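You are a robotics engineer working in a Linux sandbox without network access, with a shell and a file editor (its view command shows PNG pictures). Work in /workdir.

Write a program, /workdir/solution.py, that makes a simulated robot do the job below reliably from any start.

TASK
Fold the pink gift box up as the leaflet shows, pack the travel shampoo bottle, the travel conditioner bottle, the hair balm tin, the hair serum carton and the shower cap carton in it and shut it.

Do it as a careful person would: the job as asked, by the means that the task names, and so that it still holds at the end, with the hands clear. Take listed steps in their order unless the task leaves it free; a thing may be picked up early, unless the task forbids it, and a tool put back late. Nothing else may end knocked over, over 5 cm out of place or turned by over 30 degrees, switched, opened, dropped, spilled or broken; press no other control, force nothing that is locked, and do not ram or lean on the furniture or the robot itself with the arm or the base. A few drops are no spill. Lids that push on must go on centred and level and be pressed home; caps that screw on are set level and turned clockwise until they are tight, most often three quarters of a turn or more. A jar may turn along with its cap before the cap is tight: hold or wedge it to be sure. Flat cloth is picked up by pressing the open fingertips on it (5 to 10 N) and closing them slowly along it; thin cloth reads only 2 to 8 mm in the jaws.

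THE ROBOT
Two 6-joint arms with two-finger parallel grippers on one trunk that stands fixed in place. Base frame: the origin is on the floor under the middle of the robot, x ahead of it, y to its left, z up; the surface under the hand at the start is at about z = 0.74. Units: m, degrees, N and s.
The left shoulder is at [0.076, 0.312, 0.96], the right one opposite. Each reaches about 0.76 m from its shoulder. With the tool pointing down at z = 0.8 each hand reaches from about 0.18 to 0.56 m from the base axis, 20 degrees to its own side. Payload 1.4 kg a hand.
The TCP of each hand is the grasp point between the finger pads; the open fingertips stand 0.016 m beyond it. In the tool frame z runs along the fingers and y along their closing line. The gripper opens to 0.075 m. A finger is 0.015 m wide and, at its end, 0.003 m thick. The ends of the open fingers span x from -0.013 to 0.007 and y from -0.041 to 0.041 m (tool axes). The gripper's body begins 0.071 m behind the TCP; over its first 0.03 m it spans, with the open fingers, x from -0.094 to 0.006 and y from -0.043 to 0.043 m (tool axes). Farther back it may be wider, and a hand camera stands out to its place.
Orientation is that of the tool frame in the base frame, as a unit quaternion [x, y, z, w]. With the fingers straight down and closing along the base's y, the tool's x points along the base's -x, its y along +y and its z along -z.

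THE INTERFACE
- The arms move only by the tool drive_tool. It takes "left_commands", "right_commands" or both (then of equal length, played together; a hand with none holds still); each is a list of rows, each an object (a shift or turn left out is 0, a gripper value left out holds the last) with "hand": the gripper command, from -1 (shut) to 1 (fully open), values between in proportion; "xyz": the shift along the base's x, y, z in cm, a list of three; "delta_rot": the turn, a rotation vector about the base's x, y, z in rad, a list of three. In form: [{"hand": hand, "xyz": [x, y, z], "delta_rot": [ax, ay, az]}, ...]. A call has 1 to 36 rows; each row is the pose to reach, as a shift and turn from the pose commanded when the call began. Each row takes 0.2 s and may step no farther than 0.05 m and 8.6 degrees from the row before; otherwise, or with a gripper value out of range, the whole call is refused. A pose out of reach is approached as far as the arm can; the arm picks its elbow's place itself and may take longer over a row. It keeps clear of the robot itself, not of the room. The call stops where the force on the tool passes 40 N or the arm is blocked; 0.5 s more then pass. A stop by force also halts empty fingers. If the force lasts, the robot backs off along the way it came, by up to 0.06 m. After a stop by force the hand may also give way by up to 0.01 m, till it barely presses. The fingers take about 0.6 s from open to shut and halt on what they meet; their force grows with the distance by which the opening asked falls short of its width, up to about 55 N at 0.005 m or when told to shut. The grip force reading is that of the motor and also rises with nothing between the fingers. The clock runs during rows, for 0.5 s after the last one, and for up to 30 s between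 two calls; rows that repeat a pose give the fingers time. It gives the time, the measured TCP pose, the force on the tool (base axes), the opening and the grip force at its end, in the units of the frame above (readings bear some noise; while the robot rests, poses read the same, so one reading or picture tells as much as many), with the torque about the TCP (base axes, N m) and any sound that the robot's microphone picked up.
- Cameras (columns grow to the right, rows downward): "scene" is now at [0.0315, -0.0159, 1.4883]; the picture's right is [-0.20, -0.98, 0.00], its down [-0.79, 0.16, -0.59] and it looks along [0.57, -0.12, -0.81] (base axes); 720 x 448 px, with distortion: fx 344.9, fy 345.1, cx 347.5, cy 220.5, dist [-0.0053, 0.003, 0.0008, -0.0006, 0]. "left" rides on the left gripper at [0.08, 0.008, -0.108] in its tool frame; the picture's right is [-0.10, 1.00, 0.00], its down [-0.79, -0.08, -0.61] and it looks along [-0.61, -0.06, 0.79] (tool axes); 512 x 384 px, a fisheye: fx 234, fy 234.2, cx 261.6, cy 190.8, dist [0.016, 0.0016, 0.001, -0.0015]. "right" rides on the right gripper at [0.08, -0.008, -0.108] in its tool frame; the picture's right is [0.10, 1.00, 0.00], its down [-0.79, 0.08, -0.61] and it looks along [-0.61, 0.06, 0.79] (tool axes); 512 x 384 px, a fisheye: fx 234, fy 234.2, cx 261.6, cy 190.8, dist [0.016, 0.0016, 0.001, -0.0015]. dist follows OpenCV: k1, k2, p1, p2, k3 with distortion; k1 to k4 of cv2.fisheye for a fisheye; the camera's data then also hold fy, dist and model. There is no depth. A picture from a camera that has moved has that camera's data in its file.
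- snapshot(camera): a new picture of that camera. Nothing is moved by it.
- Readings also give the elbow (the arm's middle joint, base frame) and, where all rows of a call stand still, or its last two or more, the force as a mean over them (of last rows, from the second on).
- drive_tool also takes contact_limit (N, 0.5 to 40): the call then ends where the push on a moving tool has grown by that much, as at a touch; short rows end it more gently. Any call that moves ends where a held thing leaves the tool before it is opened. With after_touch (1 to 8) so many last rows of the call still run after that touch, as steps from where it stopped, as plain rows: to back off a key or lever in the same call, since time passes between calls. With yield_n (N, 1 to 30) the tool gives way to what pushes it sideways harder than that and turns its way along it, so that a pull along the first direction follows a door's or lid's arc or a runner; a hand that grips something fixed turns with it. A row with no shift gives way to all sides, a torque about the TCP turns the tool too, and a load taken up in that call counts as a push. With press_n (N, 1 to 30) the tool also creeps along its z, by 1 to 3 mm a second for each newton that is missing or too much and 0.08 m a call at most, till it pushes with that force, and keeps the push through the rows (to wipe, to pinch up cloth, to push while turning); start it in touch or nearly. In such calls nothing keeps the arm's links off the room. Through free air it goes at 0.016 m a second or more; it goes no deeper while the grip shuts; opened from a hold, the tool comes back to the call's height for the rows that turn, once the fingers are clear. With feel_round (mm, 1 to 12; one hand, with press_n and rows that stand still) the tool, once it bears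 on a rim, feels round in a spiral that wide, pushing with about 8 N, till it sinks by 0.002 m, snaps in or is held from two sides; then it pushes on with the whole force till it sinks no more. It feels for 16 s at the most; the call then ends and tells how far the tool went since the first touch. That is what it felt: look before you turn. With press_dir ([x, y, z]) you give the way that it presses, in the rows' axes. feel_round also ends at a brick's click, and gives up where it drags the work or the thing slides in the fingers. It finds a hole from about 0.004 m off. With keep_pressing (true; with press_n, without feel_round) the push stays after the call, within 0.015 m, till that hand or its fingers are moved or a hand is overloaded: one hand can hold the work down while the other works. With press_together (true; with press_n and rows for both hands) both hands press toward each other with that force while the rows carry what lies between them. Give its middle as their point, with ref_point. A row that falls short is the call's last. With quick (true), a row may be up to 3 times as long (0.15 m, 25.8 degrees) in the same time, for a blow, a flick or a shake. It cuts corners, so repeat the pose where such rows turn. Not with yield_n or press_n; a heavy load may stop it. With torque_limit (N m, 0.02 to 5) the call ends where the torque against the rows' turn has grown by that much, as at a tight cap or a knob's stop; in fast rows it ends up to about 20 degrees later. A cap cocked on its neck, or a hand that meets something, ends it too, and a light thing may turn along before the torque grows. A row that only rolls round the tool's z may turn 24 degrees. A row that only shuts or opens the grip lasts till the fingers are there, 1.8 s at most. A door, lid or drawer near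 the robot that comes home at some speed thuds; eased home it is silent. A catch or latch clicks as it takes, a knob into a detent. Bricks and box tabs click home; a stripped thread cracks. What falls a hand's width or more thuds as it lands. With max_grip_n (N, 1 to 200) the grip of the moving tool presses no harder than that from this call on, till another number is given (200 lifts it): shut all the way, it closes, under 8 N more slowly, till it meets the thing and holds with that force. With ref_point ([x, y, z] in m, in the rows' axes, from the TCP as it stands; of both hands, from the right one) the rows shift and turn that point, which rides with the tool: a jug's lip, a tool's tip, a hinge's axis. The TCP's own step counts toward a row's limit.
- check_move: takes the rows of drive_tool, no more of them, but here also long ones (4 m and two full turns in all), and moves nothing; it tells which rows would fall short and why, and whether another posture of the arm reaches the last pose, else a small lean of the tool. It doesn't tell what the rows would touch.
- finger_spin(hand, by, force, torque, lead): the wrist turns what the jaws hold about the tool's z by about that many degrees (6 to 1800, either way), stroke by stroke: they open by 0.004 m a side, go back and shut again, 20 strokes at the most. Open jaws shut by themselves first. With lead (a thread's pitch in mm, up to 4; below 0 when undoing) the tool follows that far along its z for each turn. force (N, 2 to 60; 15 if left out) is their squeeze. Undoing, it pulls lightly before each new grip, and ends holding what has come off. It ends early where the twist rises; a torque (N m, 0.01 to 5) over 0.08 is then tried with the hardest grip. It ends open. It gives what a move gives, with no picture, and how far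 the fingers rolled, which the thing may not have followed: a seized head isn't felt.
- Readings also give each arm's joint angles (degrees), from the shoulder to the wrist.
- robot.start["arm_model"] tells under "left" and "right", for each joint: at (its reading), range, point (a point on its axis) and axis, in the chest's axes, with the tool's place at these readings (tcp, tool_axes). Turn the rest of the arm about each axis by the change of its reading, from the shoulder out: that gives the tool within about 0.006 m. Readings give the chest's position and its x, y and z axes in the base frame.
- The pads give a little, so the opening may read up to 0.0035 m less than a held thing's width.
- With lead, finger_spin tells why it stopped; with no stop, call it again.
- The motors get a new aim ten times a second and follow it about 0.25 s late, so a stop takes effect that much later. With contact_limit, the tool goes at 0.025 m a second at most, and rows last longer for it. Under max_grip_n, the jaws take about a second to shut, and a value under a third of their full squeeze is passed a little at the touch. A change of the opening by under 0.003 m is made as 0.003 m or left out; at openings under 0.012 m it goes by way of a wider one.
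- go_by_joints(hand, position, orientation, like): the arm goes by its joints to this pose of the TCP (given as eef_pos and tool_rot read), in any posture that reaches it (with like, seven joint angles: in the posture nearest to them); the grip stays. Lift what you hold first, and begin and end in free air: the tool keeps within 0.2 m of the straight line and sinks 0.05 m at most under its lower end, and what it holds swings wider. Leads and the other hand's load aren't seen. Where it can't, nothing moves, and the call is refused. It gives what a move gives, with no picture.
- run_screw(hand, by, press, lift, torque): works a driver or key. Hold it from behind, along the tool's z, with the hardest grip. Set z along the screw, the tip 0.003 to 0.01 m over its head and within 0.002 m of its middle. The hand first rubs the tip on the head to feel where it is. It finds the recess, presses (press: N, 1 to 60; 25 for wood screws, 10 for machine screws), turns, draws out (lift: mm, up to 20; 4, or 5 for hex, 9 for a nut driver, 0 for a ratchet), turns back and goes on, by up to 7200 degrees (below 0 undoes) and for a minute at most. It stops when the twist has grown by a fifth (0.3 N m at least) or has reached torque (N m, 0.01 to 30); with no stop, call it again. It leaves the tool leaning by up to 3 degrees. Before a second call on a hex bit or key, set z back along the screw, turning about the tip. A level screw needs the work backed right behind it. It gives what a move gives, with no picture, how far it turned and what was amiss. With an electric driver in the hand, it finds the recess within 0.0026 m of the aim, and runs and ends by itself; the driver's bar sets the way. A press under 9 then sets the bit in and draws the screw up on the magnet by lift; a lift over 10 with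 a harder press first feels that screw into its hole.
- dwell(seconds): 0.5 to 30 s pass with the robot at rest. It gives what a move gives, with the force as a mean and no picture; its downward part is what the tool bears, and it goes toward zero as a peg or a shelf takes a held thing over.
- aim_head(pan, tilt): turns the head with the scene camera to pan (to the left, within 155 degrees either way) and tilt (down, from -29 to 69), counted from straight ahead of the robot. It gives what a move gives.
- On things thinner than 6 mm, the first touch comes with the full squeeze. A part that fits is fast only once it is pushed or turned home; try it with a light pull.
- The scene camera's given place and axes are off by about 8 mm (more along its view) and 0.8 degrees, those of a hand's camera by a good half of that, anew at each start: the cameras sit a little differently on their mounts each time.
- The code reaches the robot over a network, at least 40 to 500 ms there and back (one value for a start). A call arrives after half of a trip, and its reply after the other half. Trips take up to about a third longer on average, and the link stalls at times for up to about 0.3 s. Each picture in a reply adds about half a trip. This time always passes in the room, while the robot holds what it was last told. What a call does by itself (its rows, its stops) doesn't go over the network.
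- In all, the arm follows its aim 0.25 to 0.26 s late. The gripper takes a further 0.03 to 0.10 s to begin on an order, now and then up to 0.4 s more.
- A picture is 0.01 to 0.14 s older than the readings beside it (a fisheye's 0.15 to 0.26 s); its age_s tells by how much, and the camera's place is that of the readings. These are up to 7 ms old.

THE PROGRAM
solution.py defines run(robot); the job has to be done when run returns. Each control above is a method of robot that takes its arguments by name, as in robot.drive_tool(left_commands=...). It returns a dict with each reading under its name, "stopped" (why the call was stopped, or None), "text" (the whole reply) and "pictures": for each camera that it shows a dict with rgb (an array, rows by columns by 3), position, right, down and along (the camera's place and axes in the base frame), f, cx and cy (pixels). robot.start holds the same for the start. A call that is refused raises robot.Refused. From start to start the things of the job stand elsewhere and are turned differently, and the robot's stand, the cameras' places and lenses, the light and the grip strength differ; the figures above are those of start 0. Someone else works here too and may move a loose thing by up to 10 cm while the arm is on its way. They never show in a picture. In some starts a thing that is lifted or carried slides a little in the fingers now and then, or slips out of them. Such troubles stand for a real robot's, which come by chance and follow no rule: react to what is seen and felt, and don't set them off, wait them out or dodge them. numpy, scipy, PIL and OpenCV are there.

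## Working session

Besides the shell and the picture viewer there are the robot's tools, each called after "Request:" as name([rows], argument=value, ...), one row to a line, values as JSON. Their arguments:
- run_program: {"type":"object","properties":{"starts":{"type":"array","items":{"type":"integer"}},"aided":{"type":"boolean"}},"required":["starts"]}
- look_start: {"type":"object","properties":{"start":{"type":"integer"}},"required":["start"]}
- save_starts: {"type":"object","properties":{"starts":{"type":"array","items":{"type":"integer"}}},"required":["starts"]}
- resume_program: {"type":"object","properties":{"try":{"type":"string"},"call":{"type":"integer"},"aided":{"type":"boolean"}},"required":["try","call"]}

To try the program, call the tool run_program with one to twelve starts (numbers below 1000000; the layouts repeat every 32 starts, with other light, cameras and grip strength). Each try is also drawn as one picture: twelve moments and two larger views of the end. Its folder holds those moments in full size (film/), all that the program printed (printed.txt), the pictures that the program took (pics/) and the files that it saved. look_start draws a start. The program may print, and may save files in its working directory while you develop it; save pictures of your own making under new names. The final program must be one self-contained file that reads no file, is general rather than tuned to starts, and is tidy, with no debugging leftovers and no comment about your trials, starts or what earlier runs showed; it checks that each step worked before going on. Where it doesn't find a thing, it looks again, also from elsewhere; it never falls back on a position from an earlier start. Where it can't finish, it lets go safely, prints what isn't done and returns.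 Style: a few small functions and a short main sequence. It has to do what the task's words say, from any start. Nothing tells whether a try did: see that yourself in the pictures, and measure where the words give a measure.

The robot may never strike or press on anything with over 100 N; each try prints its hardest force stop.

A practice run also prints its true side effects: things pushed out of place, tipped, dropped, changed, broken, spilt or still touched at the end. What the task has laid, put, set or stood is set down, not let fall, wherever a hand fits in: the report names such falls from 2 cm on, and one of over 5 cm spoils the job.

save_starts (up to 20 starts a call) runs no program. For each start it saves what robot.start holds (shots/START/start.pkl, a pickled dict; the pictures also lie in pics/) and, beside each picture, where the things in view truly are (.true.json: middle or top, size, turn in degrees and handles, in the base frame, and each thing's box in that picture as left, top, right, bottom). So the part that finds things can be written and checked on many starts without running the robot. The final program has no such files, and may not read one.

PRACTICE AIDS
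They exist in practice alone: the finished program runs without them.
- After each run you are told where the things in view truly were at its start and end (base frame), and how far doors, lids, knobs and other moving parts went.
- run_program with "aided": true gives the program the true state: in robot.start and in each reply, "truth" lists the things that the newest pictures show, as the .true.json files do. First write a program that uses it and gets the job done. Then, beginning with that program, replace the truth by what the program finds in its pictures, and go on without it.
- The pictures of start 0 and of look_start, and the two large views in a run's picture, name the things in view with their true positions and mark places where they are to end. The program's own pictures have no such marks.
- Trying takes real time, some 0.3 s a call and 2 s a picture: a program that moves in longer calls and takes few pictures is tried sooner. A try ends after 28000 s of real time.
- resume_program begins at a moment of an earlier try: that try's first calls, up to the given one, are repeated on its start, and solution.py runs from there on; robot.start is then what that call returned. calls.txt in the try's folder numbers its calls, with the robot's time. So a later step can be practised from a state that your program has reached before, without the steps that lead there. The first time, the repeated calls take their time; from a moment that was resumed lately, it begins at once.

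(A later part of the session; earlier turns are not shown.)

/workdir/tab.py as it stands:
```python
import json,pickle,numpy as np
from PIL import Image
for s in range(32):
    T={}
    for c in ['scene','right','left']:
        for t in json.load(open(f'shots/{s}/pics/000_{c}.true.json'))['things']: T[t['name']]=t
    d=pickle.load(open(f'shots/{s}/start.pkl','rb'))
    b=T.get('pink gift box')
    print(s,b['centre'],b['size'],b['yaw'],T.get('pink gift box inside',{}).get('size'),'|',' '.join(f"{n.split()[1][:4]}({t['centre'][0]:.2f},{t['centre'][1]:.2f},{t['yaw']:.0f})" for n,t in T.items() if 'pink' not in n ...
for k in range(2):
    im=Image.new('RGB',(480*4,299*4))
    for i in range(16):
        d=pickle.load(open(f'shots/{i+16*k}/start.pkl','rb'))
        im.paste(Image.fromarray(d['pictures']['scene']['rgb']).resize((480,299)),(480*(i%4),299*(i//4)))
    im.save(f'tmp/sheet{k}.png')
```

Request:
run_program(starts=[0], aided=true)

```text
start 0: the program ran to its end; ended at 8 s after 12 calls; force stops 0; side effects: none; picture: runs/004_start0/film.png
truly, at the start (base frame, m): pink gift box middle [0.461, -0.174, 0.741], turned 164.0 degrees; travel shampoo bottle middle [0.52, 0.21, 0.75], turned -56.0 degrees; pink gift box inside top [0.461, -0.176, 0.743], turned 164.0 degrees; travel conditioner bottle middle [0.324, 0.156, 0.75], turned 165.0 degrees; hair balm tin middle [0.475, 0.343, 0.75], turned 72.0 degrees; hair serum carton middle [0.641, 0.108, 0.75], turned 29.0 degrees; shower cap carton middle [0.51, 0.11, 0.749], turned -103.0 degrees; pink gift box right side middle [0.35, -0.141, 0.741], turned to 0.0 degrees (shut 90.0, open 0.0); pink gift box right front ear middle [0.381, -0.034, 0.741], turned to -0.0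 degrees (shut 90.0, open 0.0); pink gift box right back ear middle [0.319, -0.248, 0.741], turned to 0.0 degrees (shut 90.0, open 0.0); pink gift box front wall middle [0.492, -0.067, 0.741], turned to -0.0 degrees (shut 90.0, open 0.0); pink gift box wall top middle [0.5, -0.04, 0.741], turned to -0.0 degrees (shut 90.0, open 0.0); pink gift box inner wall middle [0.508, -0.014, 0.741], turned to 0.0 degrees (shut 90.0, open 0.0); pink gift box back wall middle [0.43, -0.281, 0.741], turned to -0.0 degrees (shut 90.0, open 0.0); pink gift box right lid wing middle [0.298, -0.356, 0.741], turned to 0.0 degrees (shut 90.0, open 0.0); pink gift box left side middle [0.573, -0.207, 0.741], turned to 0.0 degrees (shut 90.0, open 0.0)
truly, at the end (base frame, m): pink gift box middle [0.461, -0.174, 0.741], turned 164.0 degrees; travel shampoo bottle middle [0.52, 0.21, 0.75], turned -56.0 degrees; pink gift box inside top [0.461, -0.176, 0.743], turned 164.0 degrees; travel conditioner bottle middle [0.324, 0.156, 0.75], turned 165.0 degrees; hair balm tin middle [0.475, 0.343, 0.75], turned 72.0 degrees; hair serum carton middle [0.641, 0.108, 0.75], turned 29.0 degrees; shower cap carton middle [0.51, 0.11, 0.749], turned -103.0 degrees; pink gift box left side middle [0.573, -0.207, 0.741], turned to 0.0 degrees (shut 90.0, open 0.0); leaflet middle [0.761, -0.197, 0.873], turned -96.0 degrees; pink gift box left front ear middle [0.604, -0.099, 0.741], turned to -0.0 degrees (shut 90.0, open 0.0); pink gift box left back ear middle [0.542, -0.313, 0.741], turned to 0.0 degrees (shut 90.0, open 0.0); pink gift box front wall middle [0.492, -0.067, 0.741], turned to -0.0 degrees (shut 90.0, open 0.0); pink gift box wall top middle [0.5, -0.04, 0.741], turned to -0.0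 degrees (shut 90.0, open 0.0); pink gift box back wall middle [0.43, -0.281, 0.741], turned to -0.0 degrees (shut 90.0, open 0.0); pink gift box inner wall middle [0.508, -0.014, 0.741], turned to 0.0 degrees (shut 90.0, open 0.0); pink gift box left lid wing middle [0.501, -0.415, 0.741], turned to 0.0 degrees (shut 90.0, open 0.0)
truly, parts that move: pink gift box right side turns from 90 (shut) to 0 (open) degrees: 0 at the start, 0 to 0 on the way, 0 at the end; pink gift box right front ear turns from 90 (shut) to 0 (open) degrees: -0 at the start, -0 to -0 on the way, -0 at the end; pink gift box right back ear turns from 90 (shut) to 0 (open) degrees: 0 at the start, 0 to 0 on the way, 0 at the end; pink gift box front wall turns from 90 (shut) to 0 (open) degrees: -0 at the start, -0 to -0 on the way, -0 at the end; pink gift box wall top turns from 90 (shut) to 0 (open) degrees: -0 at the start, -0 to -0 on the way, -0 at the end; pink gift box inner wall turns from 90 (shut) to 0 (open) degrees: 0 at the start, 0 to 0 on the way, 0 at the end; pink gift box back wall turns from 90 (shut) to 0 (open) degrees: -0 at the start, -0 to -0 on the way, -0 at the end; pink gift box right lid wing turns from 90 (shut) to 0 (open) degrees: 0 at the start, 0 to 0 on the way, 0 at the end
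[1.0, -0.1, 0.3]
right_torque: [0.02, 0.03, 0.06]
right_opening: 0.075
right_grasp_force: 0.0
right_joint angles: [23.6, 46.5, 0.0, 77.7, 7.7, 107.9, 15.5]
right_elbow: [0.254, -0.2148, 1.1421]
chest position: [0.0002, -0.0001, 0.9598]
chest axes: [[1.0, 0.0, 0.0], [0.0, 1.0, 0.0], [0.0, 0.0, 1.0]]
head pan, tilt: [-15.0, 52.0]
time: 6.8
left_eef_pos: [0.244, 0.4828, 0.9999]
left_tool_rot: [0.0, 1.0, 0.006, 0.0]
left_contact_force: [-0.1, 0.0, -0.3]
left_torque: [-0.02, -0.01, -0.01]
left_opening: 0.075
left_grasp_force: 0.1
left_joint angles: [-38.4, 4.1, 0.0, 95.9, 79.6, 90.5, -38.4]
left_elbow: [0.0899, 0.3241, 1.2231]
right_eef_pos: [0.6208, -0.2042, 0.8577]
right_tool_rot: [0.004, 0.907, -0.005, 0.422]
right_contact_force: [1.8, -0.3, -0.1]
right_torque: [-0.02, -0.05, 0.02]
right_opening: 0.075
right_grasp_force: 0.1
right_joint angles: [12.0, 40.5, 0.0, 90.1, 0.3, 99.8, 8.0]
right_elbow: [0.247, -0.2599, 1.1613]
chest position: [0.0002, -0.0001, 0.9598]
chest axes: [[1.0, 0.0, 0.0], [0.0, 1.0, 0.0], [0.0, 0.0, 1.0]]
head pan, tilt: [-15.0, 52.0]
refused it found no way there; nothing moved
time: 8.4
left_eef_pos: [0.244, 0.4829, 0.9999]
left_tool_rot: [-0.001, 1.0, 0.006, 0.0]
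left_contact_force: [-0.2, 0.3, -0.3]
left_mean force: [-0.12, 0.17, 0.11]
left_torque: [0.01, 0.03, -0.01]
left_opening: 0.075
left_grasp_force: 0.1
left_joint angles: [-38.4, 4.1, 0.0, 95.9, 79.6, 90.5, -38.4]
left_elbow: [0.0899, 0.3241, 1.2231]
right_eef_pos: [0.6188, -0.2027, 0.8668]
right_tool_rot: [0.002, 0.908, -0.004, 0.419]
right_contact_force: [-0.6, -1.0, 0.0]
right_mean force: [-0.14, -0.15, -0.16]
right_torque: [-0.02, -0.01, -0.03]
right_opening: 0.0
right_grasp_force: 37.5
right_joint angles: [12.1, 39.3, 0.0, 89.8, 2.0, 99.6, 7.9]
right_elbow: [0.2431, -0.261, 1.1639]
right joints allow a turn about the tool's z of: [110.0, -130.0]
chest position: [0.0002, -0.0001, 0.9598]
chest axes: [[1.0, 0.0, 0.0], [0.0, 1.0, 0.0], [0.0, 0.0, 1.0]]
head pan, tilt: [-15.0, 52.0] dict_keys(['stopped', 'text', 'time', 'left_eef_pos', 'left_tool_rot', 'left_contact_force', 'left_mean force', 'left_torque', 'left_opening', 'left_grasp_force', 'left_joint angles', 'left_elbow', 'right_eef_pos', 'right_tool_rot', 'right_contact_force', 'right_mean force', 'right_torque', 'right_opening', 'right_grasp_force', 'right_joint angles', 'right_elbow', "right joints allow a turn about the tool's z of", 'chest position', 'chest axes', 'head pan, tilt', 'truth', 'pictures']) dict_keys([])
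```

```bash
cd /workdir; ls -R runs/004_start0; cat runs/004_start0/calls.txt; python3 -c "
from PIL import Image
import glob
f=sorted(glob.glob('runs/004_start0/pics/*.png'));print(f)
im=Image.new('RGB',(2048,1536))
for i,p in enumerate([x for x in f if 'right' in x][-4:]): im.paste(Image.open(p).resize((1024,768),Image.LANCZOS).rotate(180),(1024*(i%2),768*(i//2)))
im.save('tmp/a.png')
"
```

```text
runs/004_start0:
calls.txt
film
film.png
pics
printed.txt
solution.py

runs/004_start0/film:
00_0s.png
01_0s.png
02_3s.png
03_3s.png
04_3s.png
05_3s.png
06_8s.png
07_8s.png
08_8s.png
09_8s.png
10_8s.png
11_8s.png

runs/004_start0/pics:
000_left.json
000_left.png
000_right.json
000_right.png
000_scene.json
000_scene.png
003_scene.json
003_scene.png
006_right.json
006_right.png
008_right.json
008_right.png
010_right.json
010_right.png
1 1.9 s go_by_joints
2 3.0 s aim_head
3 3.0 s snapshot
4 4.7 s go_by_joints
5 4.7 s snapshot
6 5.8 s go_by_joints
7 5.9 s snapshot
8 6.8 s go_by_joints
9 6.9 s snapshot
10 8.4 s drive_tool
['runs/004_start0/pics/000_left.png', 'runs/004_start0/pics/000_right.png', 'runs/004_start0/pics/000_scene.png', 'runs/004_start0/pics/003_scene.png', 'runs/004_start0/pics/006_right.png', 'runs/004_start0/pics/008_right.png', 'runs/004_start0/pics/010_right.png']
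```

View /workdir/tmp/a.png

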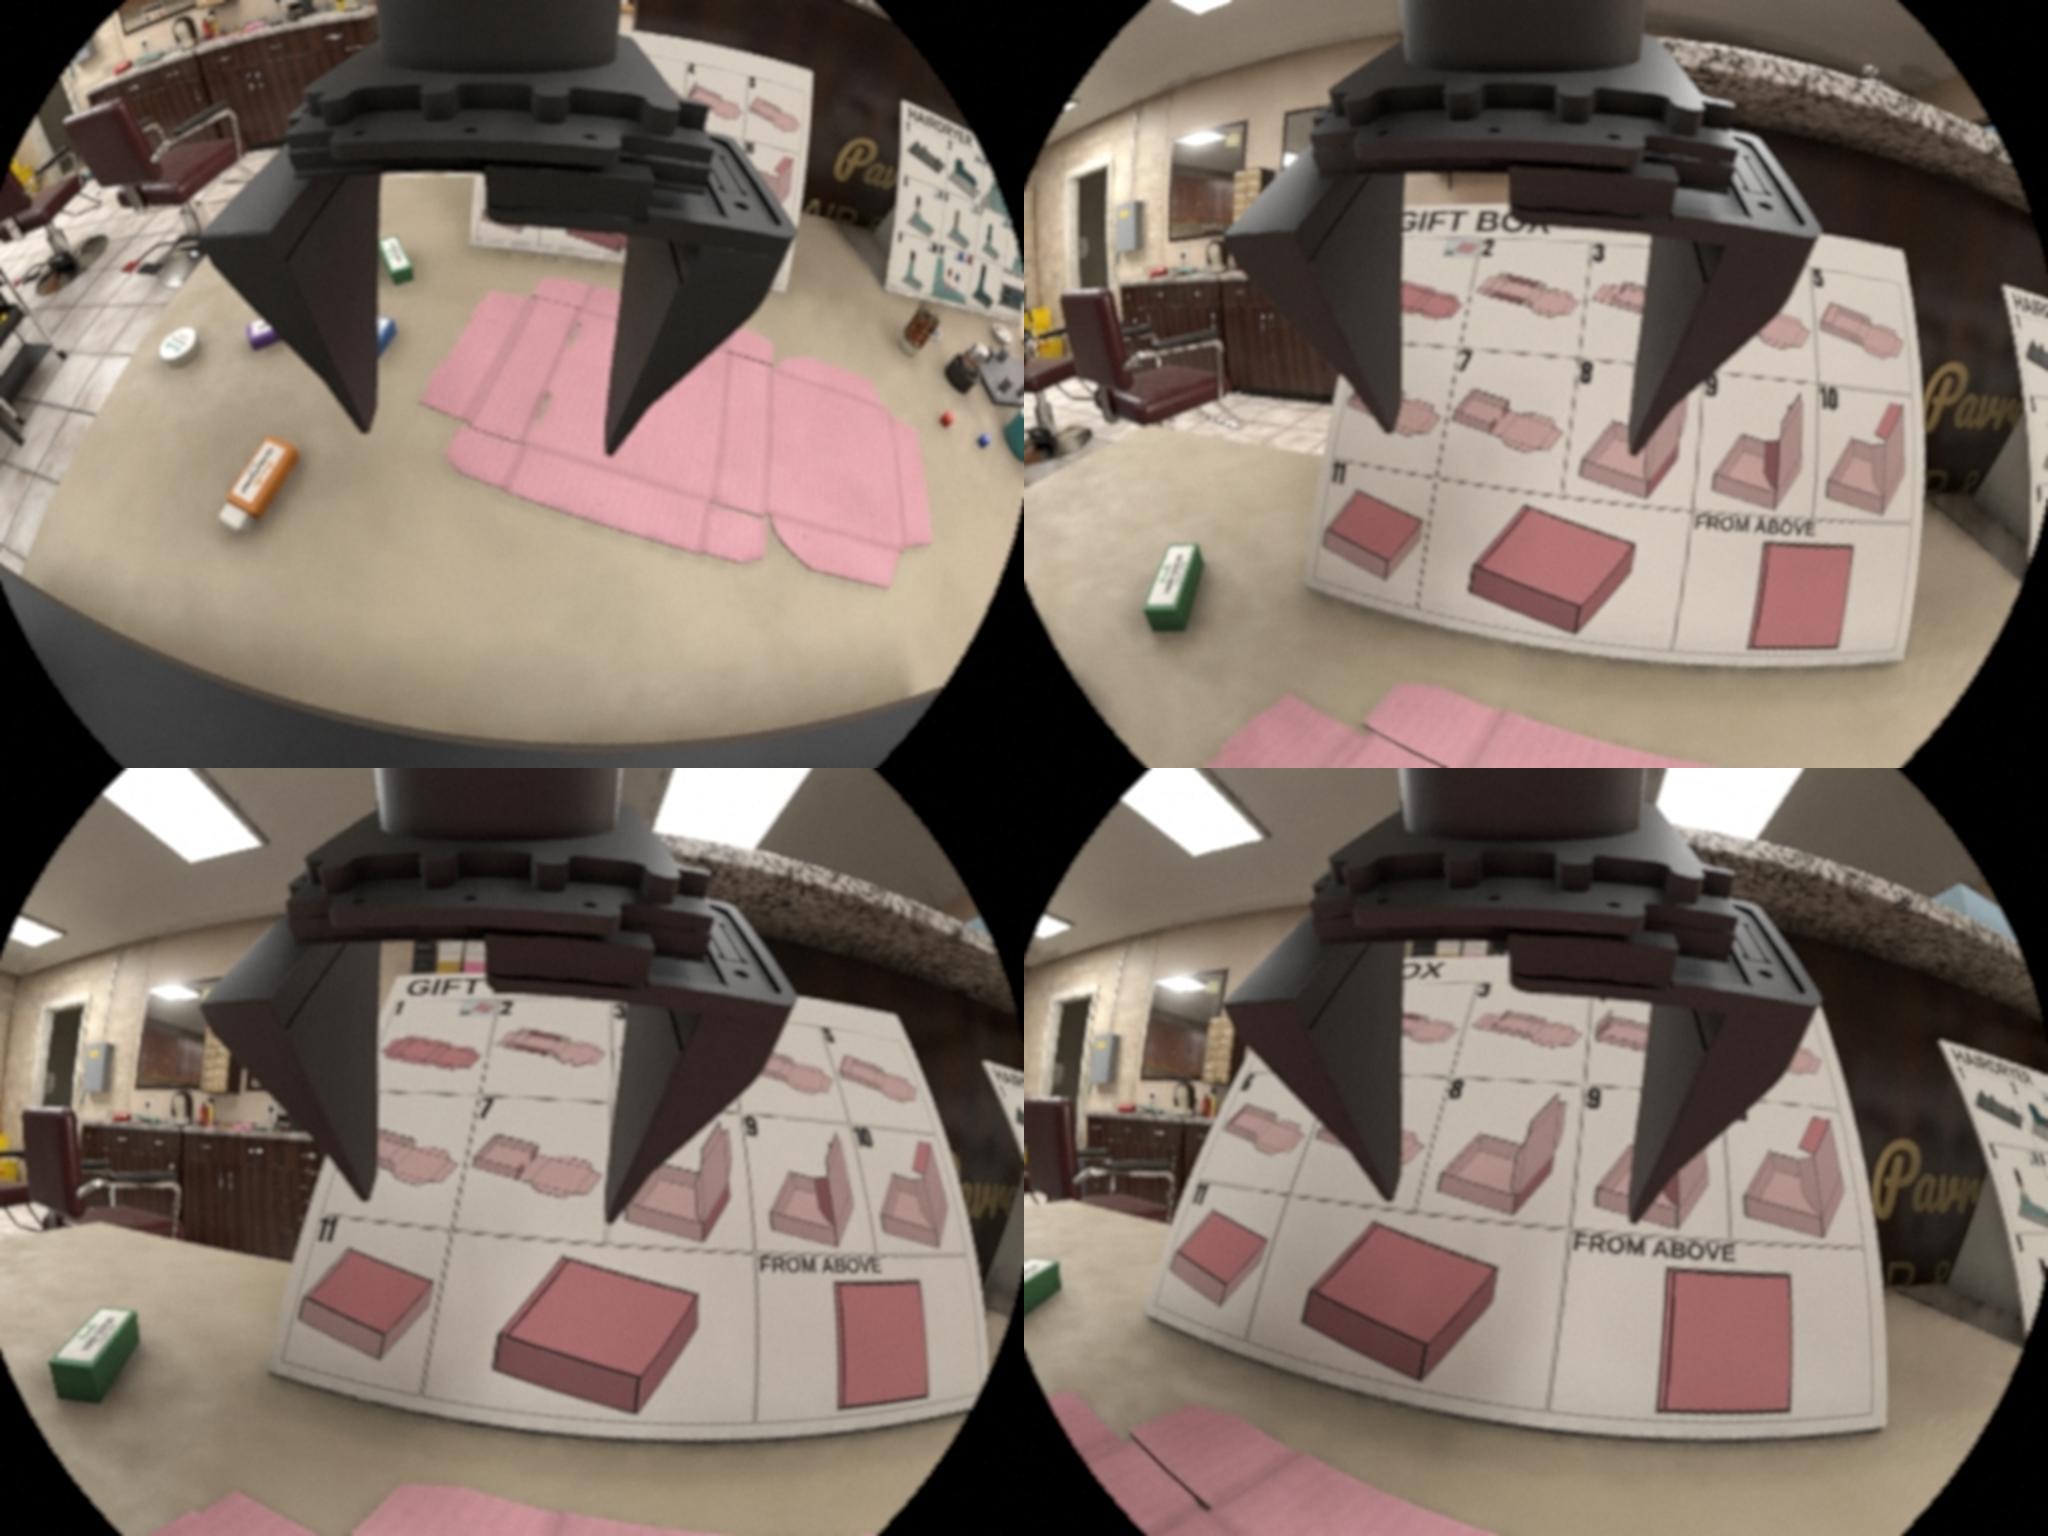

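View /workdir/runs/004_start0/film.png

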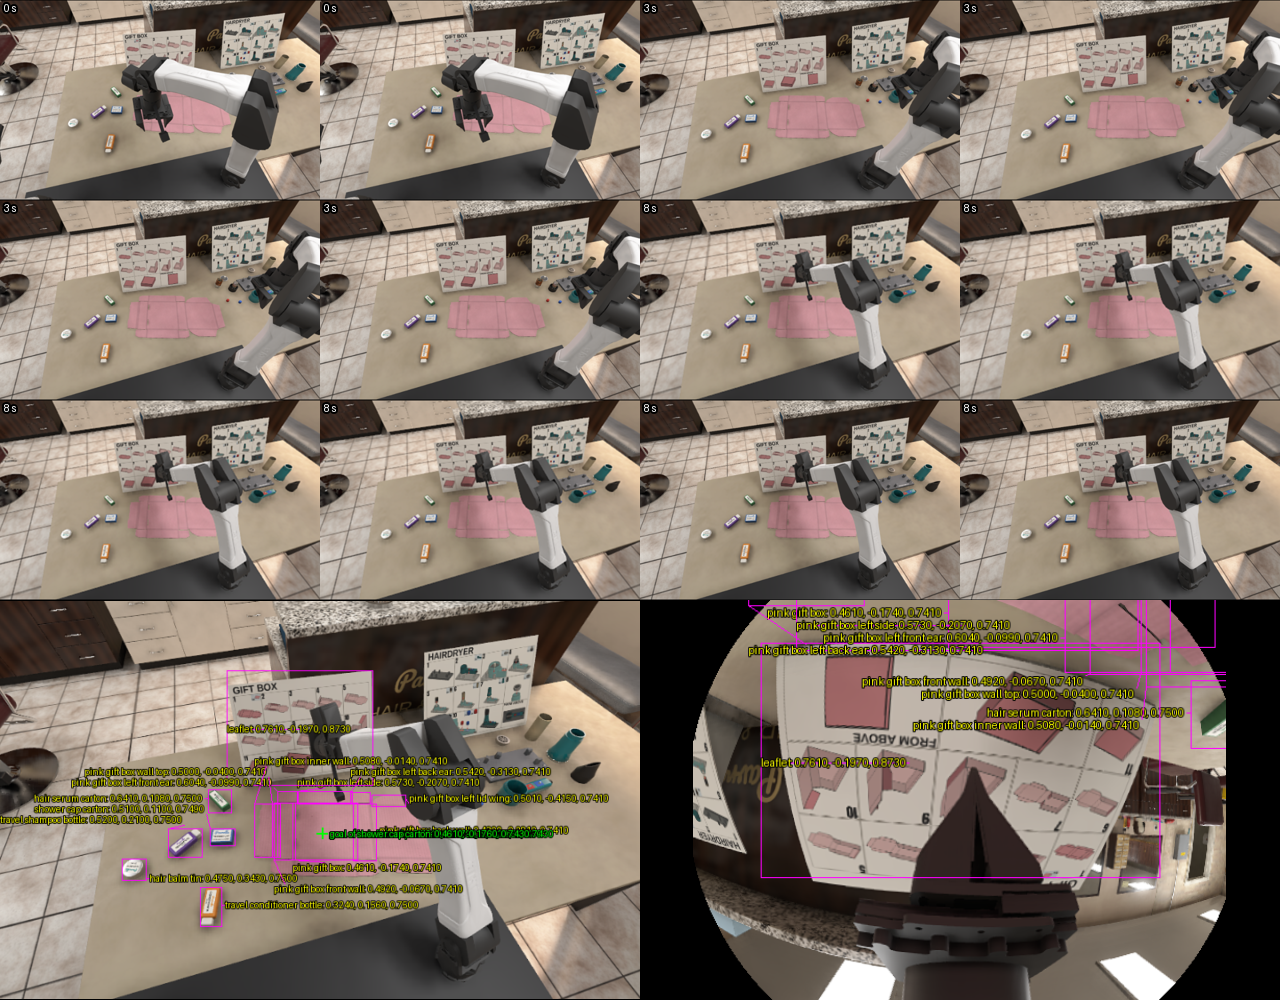

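```bash
cd /workdir; cat > solution.py <<'E'
import numpy as np
from scipy.spatial.transform import Rotation as Rot
def rot(yaw=0,pitch=0):
    return Rot.from_euler('z',yaw,degrees=True)*Rot.from_euler('y',-pitch,degrees=True)*Rot.from_quat([0,1,0,0])
def run(robot):
    r=robot.drive_tool(right_commands=[{'hand':-1,'xyz':[0,0,1]}]*4)
    for p,y,pi in [([0.70,-0.12,1.02],0,50),([0.70,-0.18,1.02],0,50),([0.70,-0.25,1.02],0,50),([0.68,-0.30,1.02],0,50),([0.68,-0.11,0.94],0,50),([0.68,-0.18,0.94],0,50),([0.68,-0.28,0.94],0,50),
       ([0.55,-0.05,0.85],0,0),([0.55,-0.3,0.85],0,0),([0.5,-0.43,0.85],0,0),([0.4,-0.4,0.85],0,0),([0.42,-0.05,0.85],0,0),([0.55,-0.07,0.79],0,0)]:
        try:
            r=robot.go_by_joints(hand='right',position=p,orientation=list(rot(y,pi).as_quat()))
            r=robot.snapshot(camera='right')
            print([t for t in r['truth'] if t['name']=='leaflet' or 'lid' in t['name'] or 'tuck' in t['name'] or 'flap' in t['name']])
        except robot.Refused as e: print('refused',p,e)
E
```

```text
(no output)
```

Request:
run_program(starts=[0], aided=true)

```text
start 0: the program ran to its end; ended at 11 s after 21 calls; force stops 0; side effects: none; picture: runs/005_start0/film.png
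truly, at the start (base frame, m): pink gift box middle [0.461, -0.174, 0.741], turned 164.0 degrees; travel shampoo bottle middle [0.52, 0.21, 0.75], turned -56.0 degrees; pink gift box inside top [0.461, -0.176, 0.743], turned 164.0 degrees; travel conditioner bottle middle [0.324, 0.156, 0.75], turned 165.0 degrees; hair balm tin middle [0.475, 0.343, 0.75], turned 72.0 degrees; hair serum carton middle [0.641, 0.108, 0.75], turned 29.0 degrees; shower cap carton middle [0.51, 0.11, 0.749], turned -103.0 degrees; pink gift box right side middle [0.35, -0.141, 0.741], turned to 0.0 degrees (shut 90.0, open 0.0); pink gift box right front ear middle [0.381, -0.034, 0.741], turned to -0.0 degrees (shut 90.0, open 0.0); pink gift box right back ear middle [0.319, -0.248, 0.741], turned to 0.0 degrees (shut 90.0, open 0.0); pink gift box front wall middle [0.492, -0.067, 0.741], turned to -0.0 degrees (shut 90.0, open 0.0); pink gift box wall top middle [0.5, -0.04, 0.741], turned to -0.0 degrees (shut 90.0, open 0.0); pink gift box inner wall middle [0.508, -0.014, 0.741], turned to 0.0 degrees (shut 90.0, open 0.0); pink gift box back wall middle [0.43, -0.281, 0.741], turned to -0.0 degrees (shut 90.0, open 0.0); pink gift box right lid wing middle [0.298, -0.356, 0.741], turned to 0.0 degrees (shut 90.0, open 0.0); pink gift box left side middle [0.573, -0.207, 0.741], turned to 0.0 degrees (shut 90.0, open 0.0)
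truly, at the end (base frame, m): pink gift box middle [0.461, -0.174, 0.741], turned 164.0 degrees; travel shampoo bottle middle [0.52, 0.21, 0.75], turned -56.0 degrees; pink gift box inside top [0.461, -0.176, 0.743], turned 164.0 degrees; travel conditioner bottle middle [0.324, 0.156, 0.75], turned 165.0 degrees; hair balm tin middle [0.475, 0.343, 0.75], turned 72.0 degrees; hair serum carton middle [0.641, 0.108, 0.75], turned 29.0 degrees; shower cap carton middle [0.51, 0.11, 0.749], turned -103.0 degrees; pink gift box right front ear middle [0.381, -0.034, 0.741], turned to -0.0 degrees (shut 90.0, open 0.0); pink gift box front wall middle [0.492, -0.067, 0.741], turned to -0.0 degrees (shut 90.0, open 0.0); pink gift box wall top middle [0.5, -0.04, 0.741], turned to -0.0 degrees (shut 90.0, open 0.0); pink gift box inner wall middle [0.508, -0.014, 0.741], turned to 0.0 degrees (shut 90.0, open 0.0); pink gift box right side middle [0.35, -0.141, 0.741], turned to 0.0 degrees (shut 90.0, open 0.0); pink gift box left front ear middle [0.604, -0.099, 0.741], turned to -0.0 degrees (shut 90.0, open 0.0); pink gift box left side middle [0.573, -0.207, 0.741], turned to 0.0 degrees (shut 90.0, open 0.0); pink gift box right back ear middle [0.319, -0.248, 0.741], turned to 0.0 degrees (shut 90.0, open 0.0); pink gift box back wall middle [0.43, -0.281, 0.741], turned to -0.0 degrees (shut 90.0, open 0.0)
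truly, parts that move: pink gift box right side turns from 90 (shut) to 0 (open) degrees: 0 at the start, 0 to 0 on the way, 0 at the end; pink gift box right front ear turns from 90 (shut) to 0 (open) degrees: -0 at the start, -0 to -0 on the way, -0 at the end; pink gift box right back ear turns from 90 (shut) to 0 (open) degrees: 0 at the start, 0 to 0 on the way, 0 at the end; pink gift box front wall turns from 90 (shut) to 0 (open) degrees: -0 at the start, -0 to -0 on the way, -0 at the end; pink gift box wall top turns from 90 (shut) to 0 (open) degrees: -0 at the start, -0 to -0 on the way, -0 at the end; pink gift box inner wall turns from 90 (shut) to 0 (open) degrees: 0 at the start, 0 to 0 on the way, 0 at the end; pink gift box back wall turns from 90 (shut) to 0 (open) degrees: -0 at the start, -0 to -0 on the way, -0 at the end; pink gift box right lid wing turns from 90 (shut) to 0 (open) degrees: 0 at the start, 0 to 0 on the way, 0 at the end
 box left lid wing', 'centre': [0.501, -0.415, 0.741], 'handles': [[0.512, -0.43, 0.741]], 'moves': 'turns', 'axis': [-0.28, -0.96, 0.0], 'pivot': [0.484, -0.407, 0.741], 'now': 0.0, 'shut_open': [90.0, 0.0]}]
[{'name': 'leaflet', 'centre': [0.761, -0.197, 0.873], 'size': [0.42, 0.193, 0.265], 'yaw': -96.0, 'tilt': 0, 'foot_top_z': [0.74, 1.005]}, {'name': 'pink gift box left lid wing', 'centre': [0.501, -0.415, 0.741], 'handles': [[0.512, -0.43, 0.741]], 'moves': 'turns', 'axis': [-0.28, -0.96, 0.0], 'pivot': [0.484, -0.407, 0.741], 'now': 0.0, 'shut_open': [90.0, 0.0]}]
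refused [0.55, -0.05, 0.85] it found no way there; nothing moved
refused [0.55, -0.3, 0.85] it found no way there; nothing moved
[{'name': 'pink gift box left lid wing', 'centre': [0.501, -0.415, 0.741], 'handles': [[0.512, -0.43, 0.741]], 'moves': 'turns', 'axis': [-0.28, -0.96, 0.0], 'pivot': [0.484, -0.407, 0.741], 'now': 0.0, 'shut_open': [90.0, 0.0]}, {'name': 'pink gift box lid', 'centre': [0.4, -0.383, 0.741], 'moves': 'turns', 'axis': [-0.96, 0.28, 0.0], 'pivot': [0.423, -0.304, 0.741], 'now': 0.0, 'shut_open': [90.0, 0.0]}, {'name': 'pink gift box lid flap', 'centre': [0.372, -0.48, 0.741], 'handles': [[0.368, -0.492, 0.741]], 'moves': 'turns', 'axis': [-0.96, 0.28, 0.0], 'pivot': [0.378, -0.461, 0.741], 'now': 0.0, 'shut_open': [90.0, 0.0]}, {'name': 'pink gift box right lid wing', 'centre': [0.298, -0.356, 0.741], 'handles': [[0.281, -0.363, 0.741]], 'moves': 'turns', 'axis': [0.28, 0.96, 0.0], 'pivot': [0.317, -0.358, 0.741], 'now': 0.0, 'shut_open': [90.0, 0.0]}]
[{'name': 'pink gift box lid', 'centre': [0.4, -0.383, 0.741], 'moves': 'turns', 'axis': [-0.96, 0.28, 0.0], 'pivot': [0.423, -0.304, 0.741], 'now': 0.0, 'shut_open': [90.0, 0.0]}, {'name': 'pink gift box lid flap', 'centre': [0.372, -0.48, 0.741], 'handles': [[0.368, -0.492, 0.741]], 'moves': 'turns', 'axis': [-0.96, 0.28, 0.0], 'pivot': [0.378, -0.461, 0.741], 'now': 0.0, 'shut_open': [90.0, 0.0]}, {'name': 'pink gift box left lid wing', 'centre': [0.501, -0.415, 0.741], 'handles': [[0.512, -0.43, 0.741]], 'moves': 'turns', 'axis': [-0.28, -0.96, 0.0], 'pivot': [0.484, -0.407, 0.741], 'now': 0.0, 'shut_open': [90.0, 0.0]}, {'name': 'pink gift box right lid wing', 'centre': [0.298, -0.356, 0.741], 'handles': [[0.281, -0.363, 0.741]], 'moves': 'turns', 'axis': [0.28, 0.96, 0.0], 'pivot': [0.317, -0.358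, 0.741], 'now': 0.0, 'shut_open': [90.0, 0.0]}]
[]
refused [0.55, -0.07, 0.79] it found no way there; nothing moved
```

```bash
cd /workdir; cat > cam.py <<'E'
import numpy as np, json, cv2
from PIL import Image
def load(p):
    d=json.load(open(p[:-4]+'.json'))
    d={k:(np.array(v) if isinstance(v,list) else v) for k,v in d.items()}
    d['rgb']=np.array(Image.open(p).convert('RGB')); return d
def project(c,P):
    P=np.asarray(P,float)-c['position']
    x,y,z=P@c['right'],P@c['down'],P@c['along']; k=c['dist']
    if c['model']=='fisheye':
        r=np.hypot(x,y)+1e-12; t=np.arctan2(r,z)
        s=t*(1+k[0]*t**2+k[1]*t**4+k[2]*t**6+k[3]*t**8)/r
        u,v=x*s,y*s
    else:
        x,y=x/z,y/z; r2=x*x+y*y; s=1+k[0]*r2+k[1]*r2**2+k[4]*r2**3
        u=x*s+2*k[2]*x*y+k[3]*(r2+2*x*x); v=y*s+k[2]*(r2+2*y*y)+2*k[3]*x*y
    return np.stack([u*c['f']+c['cx'],v*c['fy']+c['cy']],-1)
def rectify(c,o,ex,ey,w,h,res):
    u,v=np.meshgrid(np.arange(int(w/res))*res,np.arange(int(h/res))*res)
    P=np.asarray(o)+u[...,None]*np.asarray(ex)+v[...,None]*np.asarray(ey)
    m=project(c,P).astype(np.float32)
    return cv2.remap(c['rgb'],m[...,0],m[...,1],cv2.INTER_CUBIC)
E
python3 -c "
from cam import *
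import glob
f=sorted(glob.glob('runs/005_start0/pics/*right.png'));print(f)
im=Image.new('RGB',(1800,1200))
for i,k in enumerate([1,2,3,5,6,7]):
    im.paste(Image.open(f[k]).rotate(180).crop((126,170,386,384)).resize((600,494),Image.LANCZOS),(600*(i%3),500*(i//3)))
im.crop((0,0,1800,1000)).save('tmp/a.png')
c=load('runs/004_start0/pics/003_scene.png')
a=np.radians(-16); ex=np.array([np.cos(a),np.sin(a),0]); ey=np.array([-np.sin(a),np.cos(a),0])
o=np.array([0.461,-0.174,0.743])+ex*0.17+ey*0.22
Image.fromarray(rectify(c,o,-ey,-ex,0.6,0.34,0.0005)).save('tmp/b.png')
"
```

```text
['runs/005_start0/pics/000_right.png', 'runs/005_start0/pics/006_right.png', 'runs/005_start0/pics/008_right.png', 'runs/005_start0/pics/011_right.png', 'runs/005_start0/pics/013_right.png', 'runs/005_start0/pics/017_right.png', 'runs/005_start0/pics/019_right.png', 'runs/005_start0/pics/022_right.png']
```

View /workdir/tmp/a.png

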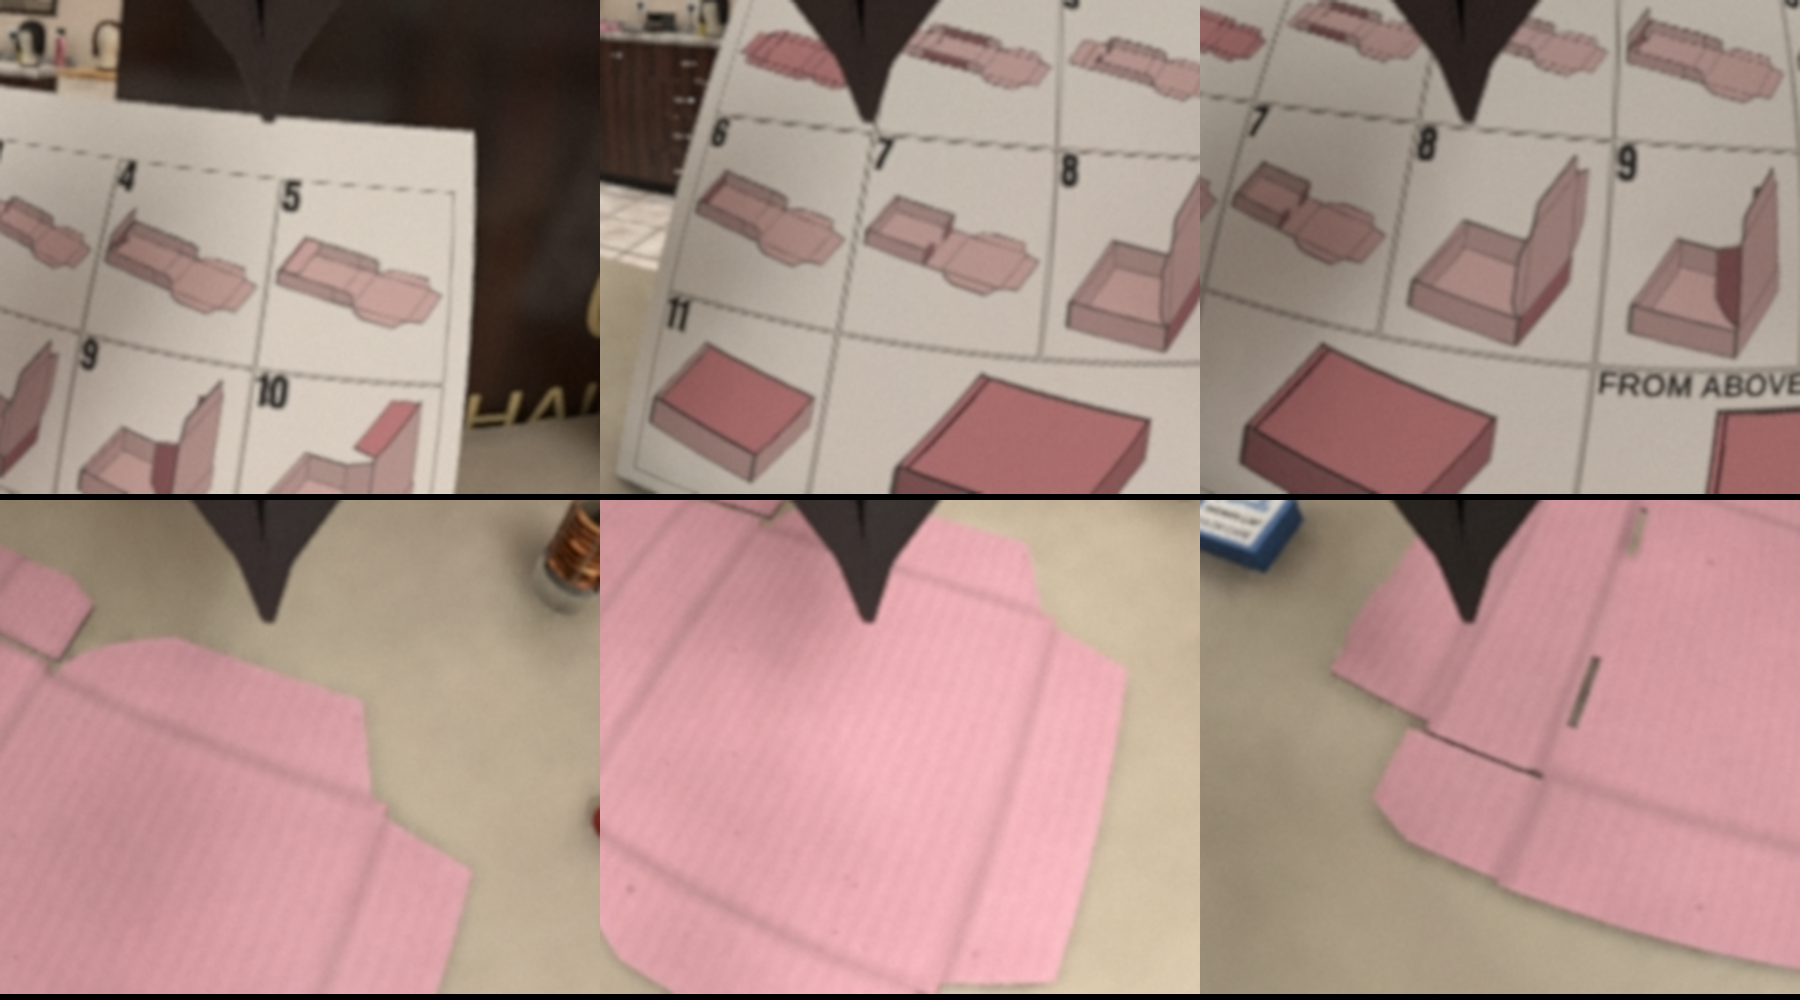

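View /workdir/tmp/b.png

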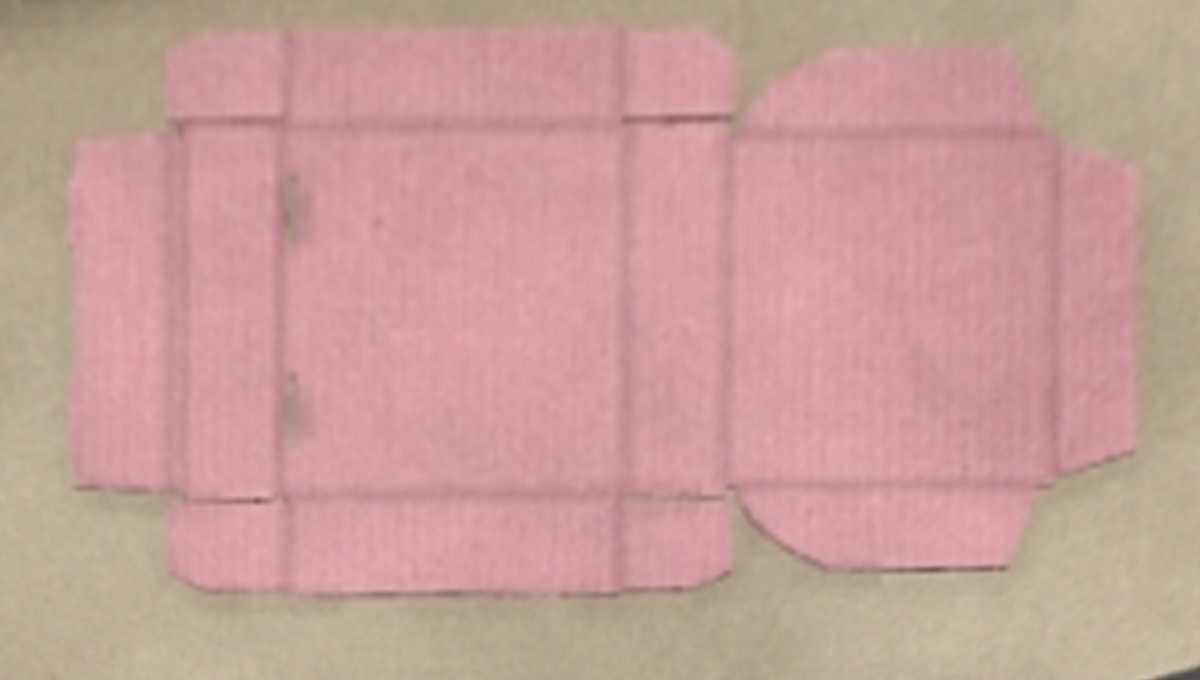

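```bash
cd /workdir
cat > kin.py <<'E'
import numpy as np
from scipy.spatial.transform import Rotation as Rot
SIDE={'left':1,'right':-1}
LIM=np.array([[-148,173],[-88,118],[14,175],[-88,88],[2,178],[-118,118]],float)
def Rx(a): return Rot.from_euler('x',a,degrees=True).as_matrix()
def Ry(a): return Rot.from_euler('y',a,degrees=True).as_matrix()
def Rz(a): return Rot.from_euler('z',a,degrees=True).as_matrix()
def fk(hand,q,links=False):
    s=SIDE[hand]; q=np.asarray(q,float)
    if len(q)==7: q=np.delete(q,2)
    H=Rz(-s*q[0]); z=np.array([0,0,1.])
    sh=np.array([0.06,0.3*s,0.96])+H@[0.02,0,0]
    el=sh+H@Ry(q[1])@z*0.264
    w=el+H@Ry(q[1]+q[2]-13.76)@z*0.2523
    C=H@Ry(q[1]+q[2]+q[3]); p6=w+C@z*0.074
    R=C@Rx(-s*(q[4]-90))@Rz(-s*q[5]); p=p6+R@[0.044,0,0.1662]
    return (p,R,[sh,el,w,p6]) if links else (p,R)
def ik(hand,p,R):
    s=SIDE[hand]; d=np.asarray(p)-R@[0.044,0,0.1662]-[0.06,0.3*s,0.96]
    h=np.degrees(np.arctan2(d[1],d[0]))
    c,w,r=Rot.from_matrix(Rz(-h)@R).as_euler('YXZ',degrees=True); c%=360
    x=np.hypot(d[0],d[1])-0.02-0.074*np.sin(np.radians(c)); z=d[2]-0.074*np.cos(np.radians(c))
    k=(x*x+z*z-0.264**2-0.2523**2)/(2*0.264*0.2523)
    if abs(k)>1: return None
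    e=np.arccos(k); a=np.degrees(np.arctan2(x,z)-np.arctan2(0.2523*np.sin(e),0.264+0.2523*k)); b=np.degrees(e)+13.76
    return np.array([-s*h,a,b,c-a-b,90-s*w,-s*r])
def margin(hand,p,R):
    q=ik(hand,p,R)
    return -99 if q is None else float(np.min(np.minimum(q-LIM[:,0],LIM[:,1]-q)))
def tool(z,x):
    z=np.asarray(z,float); z=z/np.linalg.norm(z); x=np.asarray(x,float); x=x-z*(x@z); x/=np.linalg.norm(x)
    return np.stack([x,np.cross(z,x),z],1)
E
python3 -c "
from kin import *
import pickle
for s in [0,1,5]:
  d=pickle.load(open(f'shots/{s}/start.pkl','rb'))
  for h in SIDE:
    p,R=fk(h,d[h+'_joint angles']); R0=Rot.from_quat(d[h+'_tool_rot']).as_matrix()
    print(np.round((p-d[h+'_eef_pos'])*1000,1),np.degrees(Rot.from_matrix(R@R0.T).magnitude()).round(2),ik(h,d[h+'_eef_pos'],R0).round(1),d[h+'_joint angles'])
print(fk('right',[12.1, 39.3, 0.0, 89.8, 2.0, 99.6, 7.9])[0])
for z,x in [([0,1,0],[0,0,-1]),([0,1,-.5],[0,0,-1]),([0,1,-.5],[-1,0,0]),([0,1,0],[-1,0,0])]:
  print(ik('right',[0.35,0,0.95],tool(z,x)),ik('left',[0.35,0.1,0.95],tool(np.array(z)*[1,-1,1],x)))
"
cat > body.py <<'E'
def run(robot):
    def go(h,p,R):
        try:
            r=robot.go_by_joints(hand=h,position=list(p),orientation=list(Rot.from_matrix(R).as_quat()))
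            print(h,np.round((np.array(r[h+'_eef_pos'])-p)*1000,1))
        except robot.Refused as e: print('refused',h,p,e)
    robot.drive_tool(left_commands=[{'hand':-1}]*3)
    robot.aim_head(pan=0,tilt=55)
    go('right',[0.33,-0.03,0.88],tool([0,0,-1],[-1,0,0]))
    go('left',[0.33,0.13,0.97],tool([0,-1,-1],[0,0,-1]))
    robot.snapshot(camera='left')
    robot.snapshot(camera='scene')
    go('right',[0.33,-0.03,0.88],tool([0,0,-1],[0,-1,0]))
    robot.snapshot(camera='left')
    robot.snapshot(camera='scene')
    robot.drive_tool(right_commands=[{'hand':-1}]*3)
    robot.snapshot(camera='left')
    go('right',[0.33,-0.03,0.88],tool([0,0,-1],[-1,0,0]))
    robot.snapshot(camera='left')
    go('left',[0.33,0.3,0.97],tool([0,0,-1],[-1,0,0]))
    go('right',[0.35,-0.15,0.82],tool([0,0,-1],[-1,0,0]))
    for d in [[0,0,-.1]]*8+[[0,0,.1]]*8+[[.1,0,0]]*8+[[-.1,0,0]]*8+[[0,.1,0]]*8+[[0,-.1,0]]*8+[[0,0,0]]*2:
        r=robot.drive_tool(right_commands=[{'xyz':d}])
        print(d,r['right_eef_pos'],r['right_tool_rot'],r['right_contact_force'],r['right_joint angles'])
E
cat kin.py body.py > solution.py
```

```text
[ 0.2 -0.1 -0.2] 0.12 [-38.4   4.1  95.9  79.6  90.5 -38.3] [-38.4, 4.1, 0.0, 95.9, 79.6, 90.5, -38.4]
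[0.  0.3 0.1] 0.06 [43.6 15.9 87.1 77.1 90.2 43.5] [43.6, 15.9, 0.0, 87.0, 77.1, 90.1, 43.5]
[0.1 0.  0.4] 0.02 [-30.3  25.2  80.4  73.8  90.6 -30.3] [-30.3, 25.2, 0.0, 80.3, 73.9, 90.6, -30.3]
[ 0.1  0.2 -0.2] 0.05 [27.3  9.6 87.3 83.  89.9 27.4] [27.3, 9.7, 0.0, 87.3, 83.0, 89.9, 27.4]
[-0.2 -0.1  0. ] 0.09 [12.3  8.4 91.2 80.9 90.2 12.5] [12.3, 8.4, 0.0, 91.2, 81.0, 90.2, 12.5]
[-0.   0.3  0.4] 0.08 [35.3 23.1 83.2 73.9 90.1 35. ] [35.3, 23.1, 0.0, 83.1, 74.0, 90.1, 35.0]
[ 0.61857135 -0.20250106  0.86643558]
[ 24.76762275  20.22924909 141.42508002 -71.65432911  24.76762275
   0.        ] [  6.64792767  16.19128341 148.04013314 -74.23141655   6.64792767
  -0.        ]
[ 30.52940657   7.62227935 120.99974109   5.92435913  39.60735068
 -37.17405208] [ 13.76137987   2.6763333  122.76419712  29.11634431  29.68600398
 -61.2934286 ]
[ 24.37681743  18.30205005 116.27424882   5.88498749  35.44331199
  45.37664864] [  8.73972472  16.19101533 115.55655218  31.34881129  27.86616587
  18.97057588]
[ 21.83097997  35.30116258 131.78898975 -77.09015233  21.83097997
  90.        ] [  5.77852337  32.73106751 137.93501971 -80.66608722   5.77852337
  90.        ]
```

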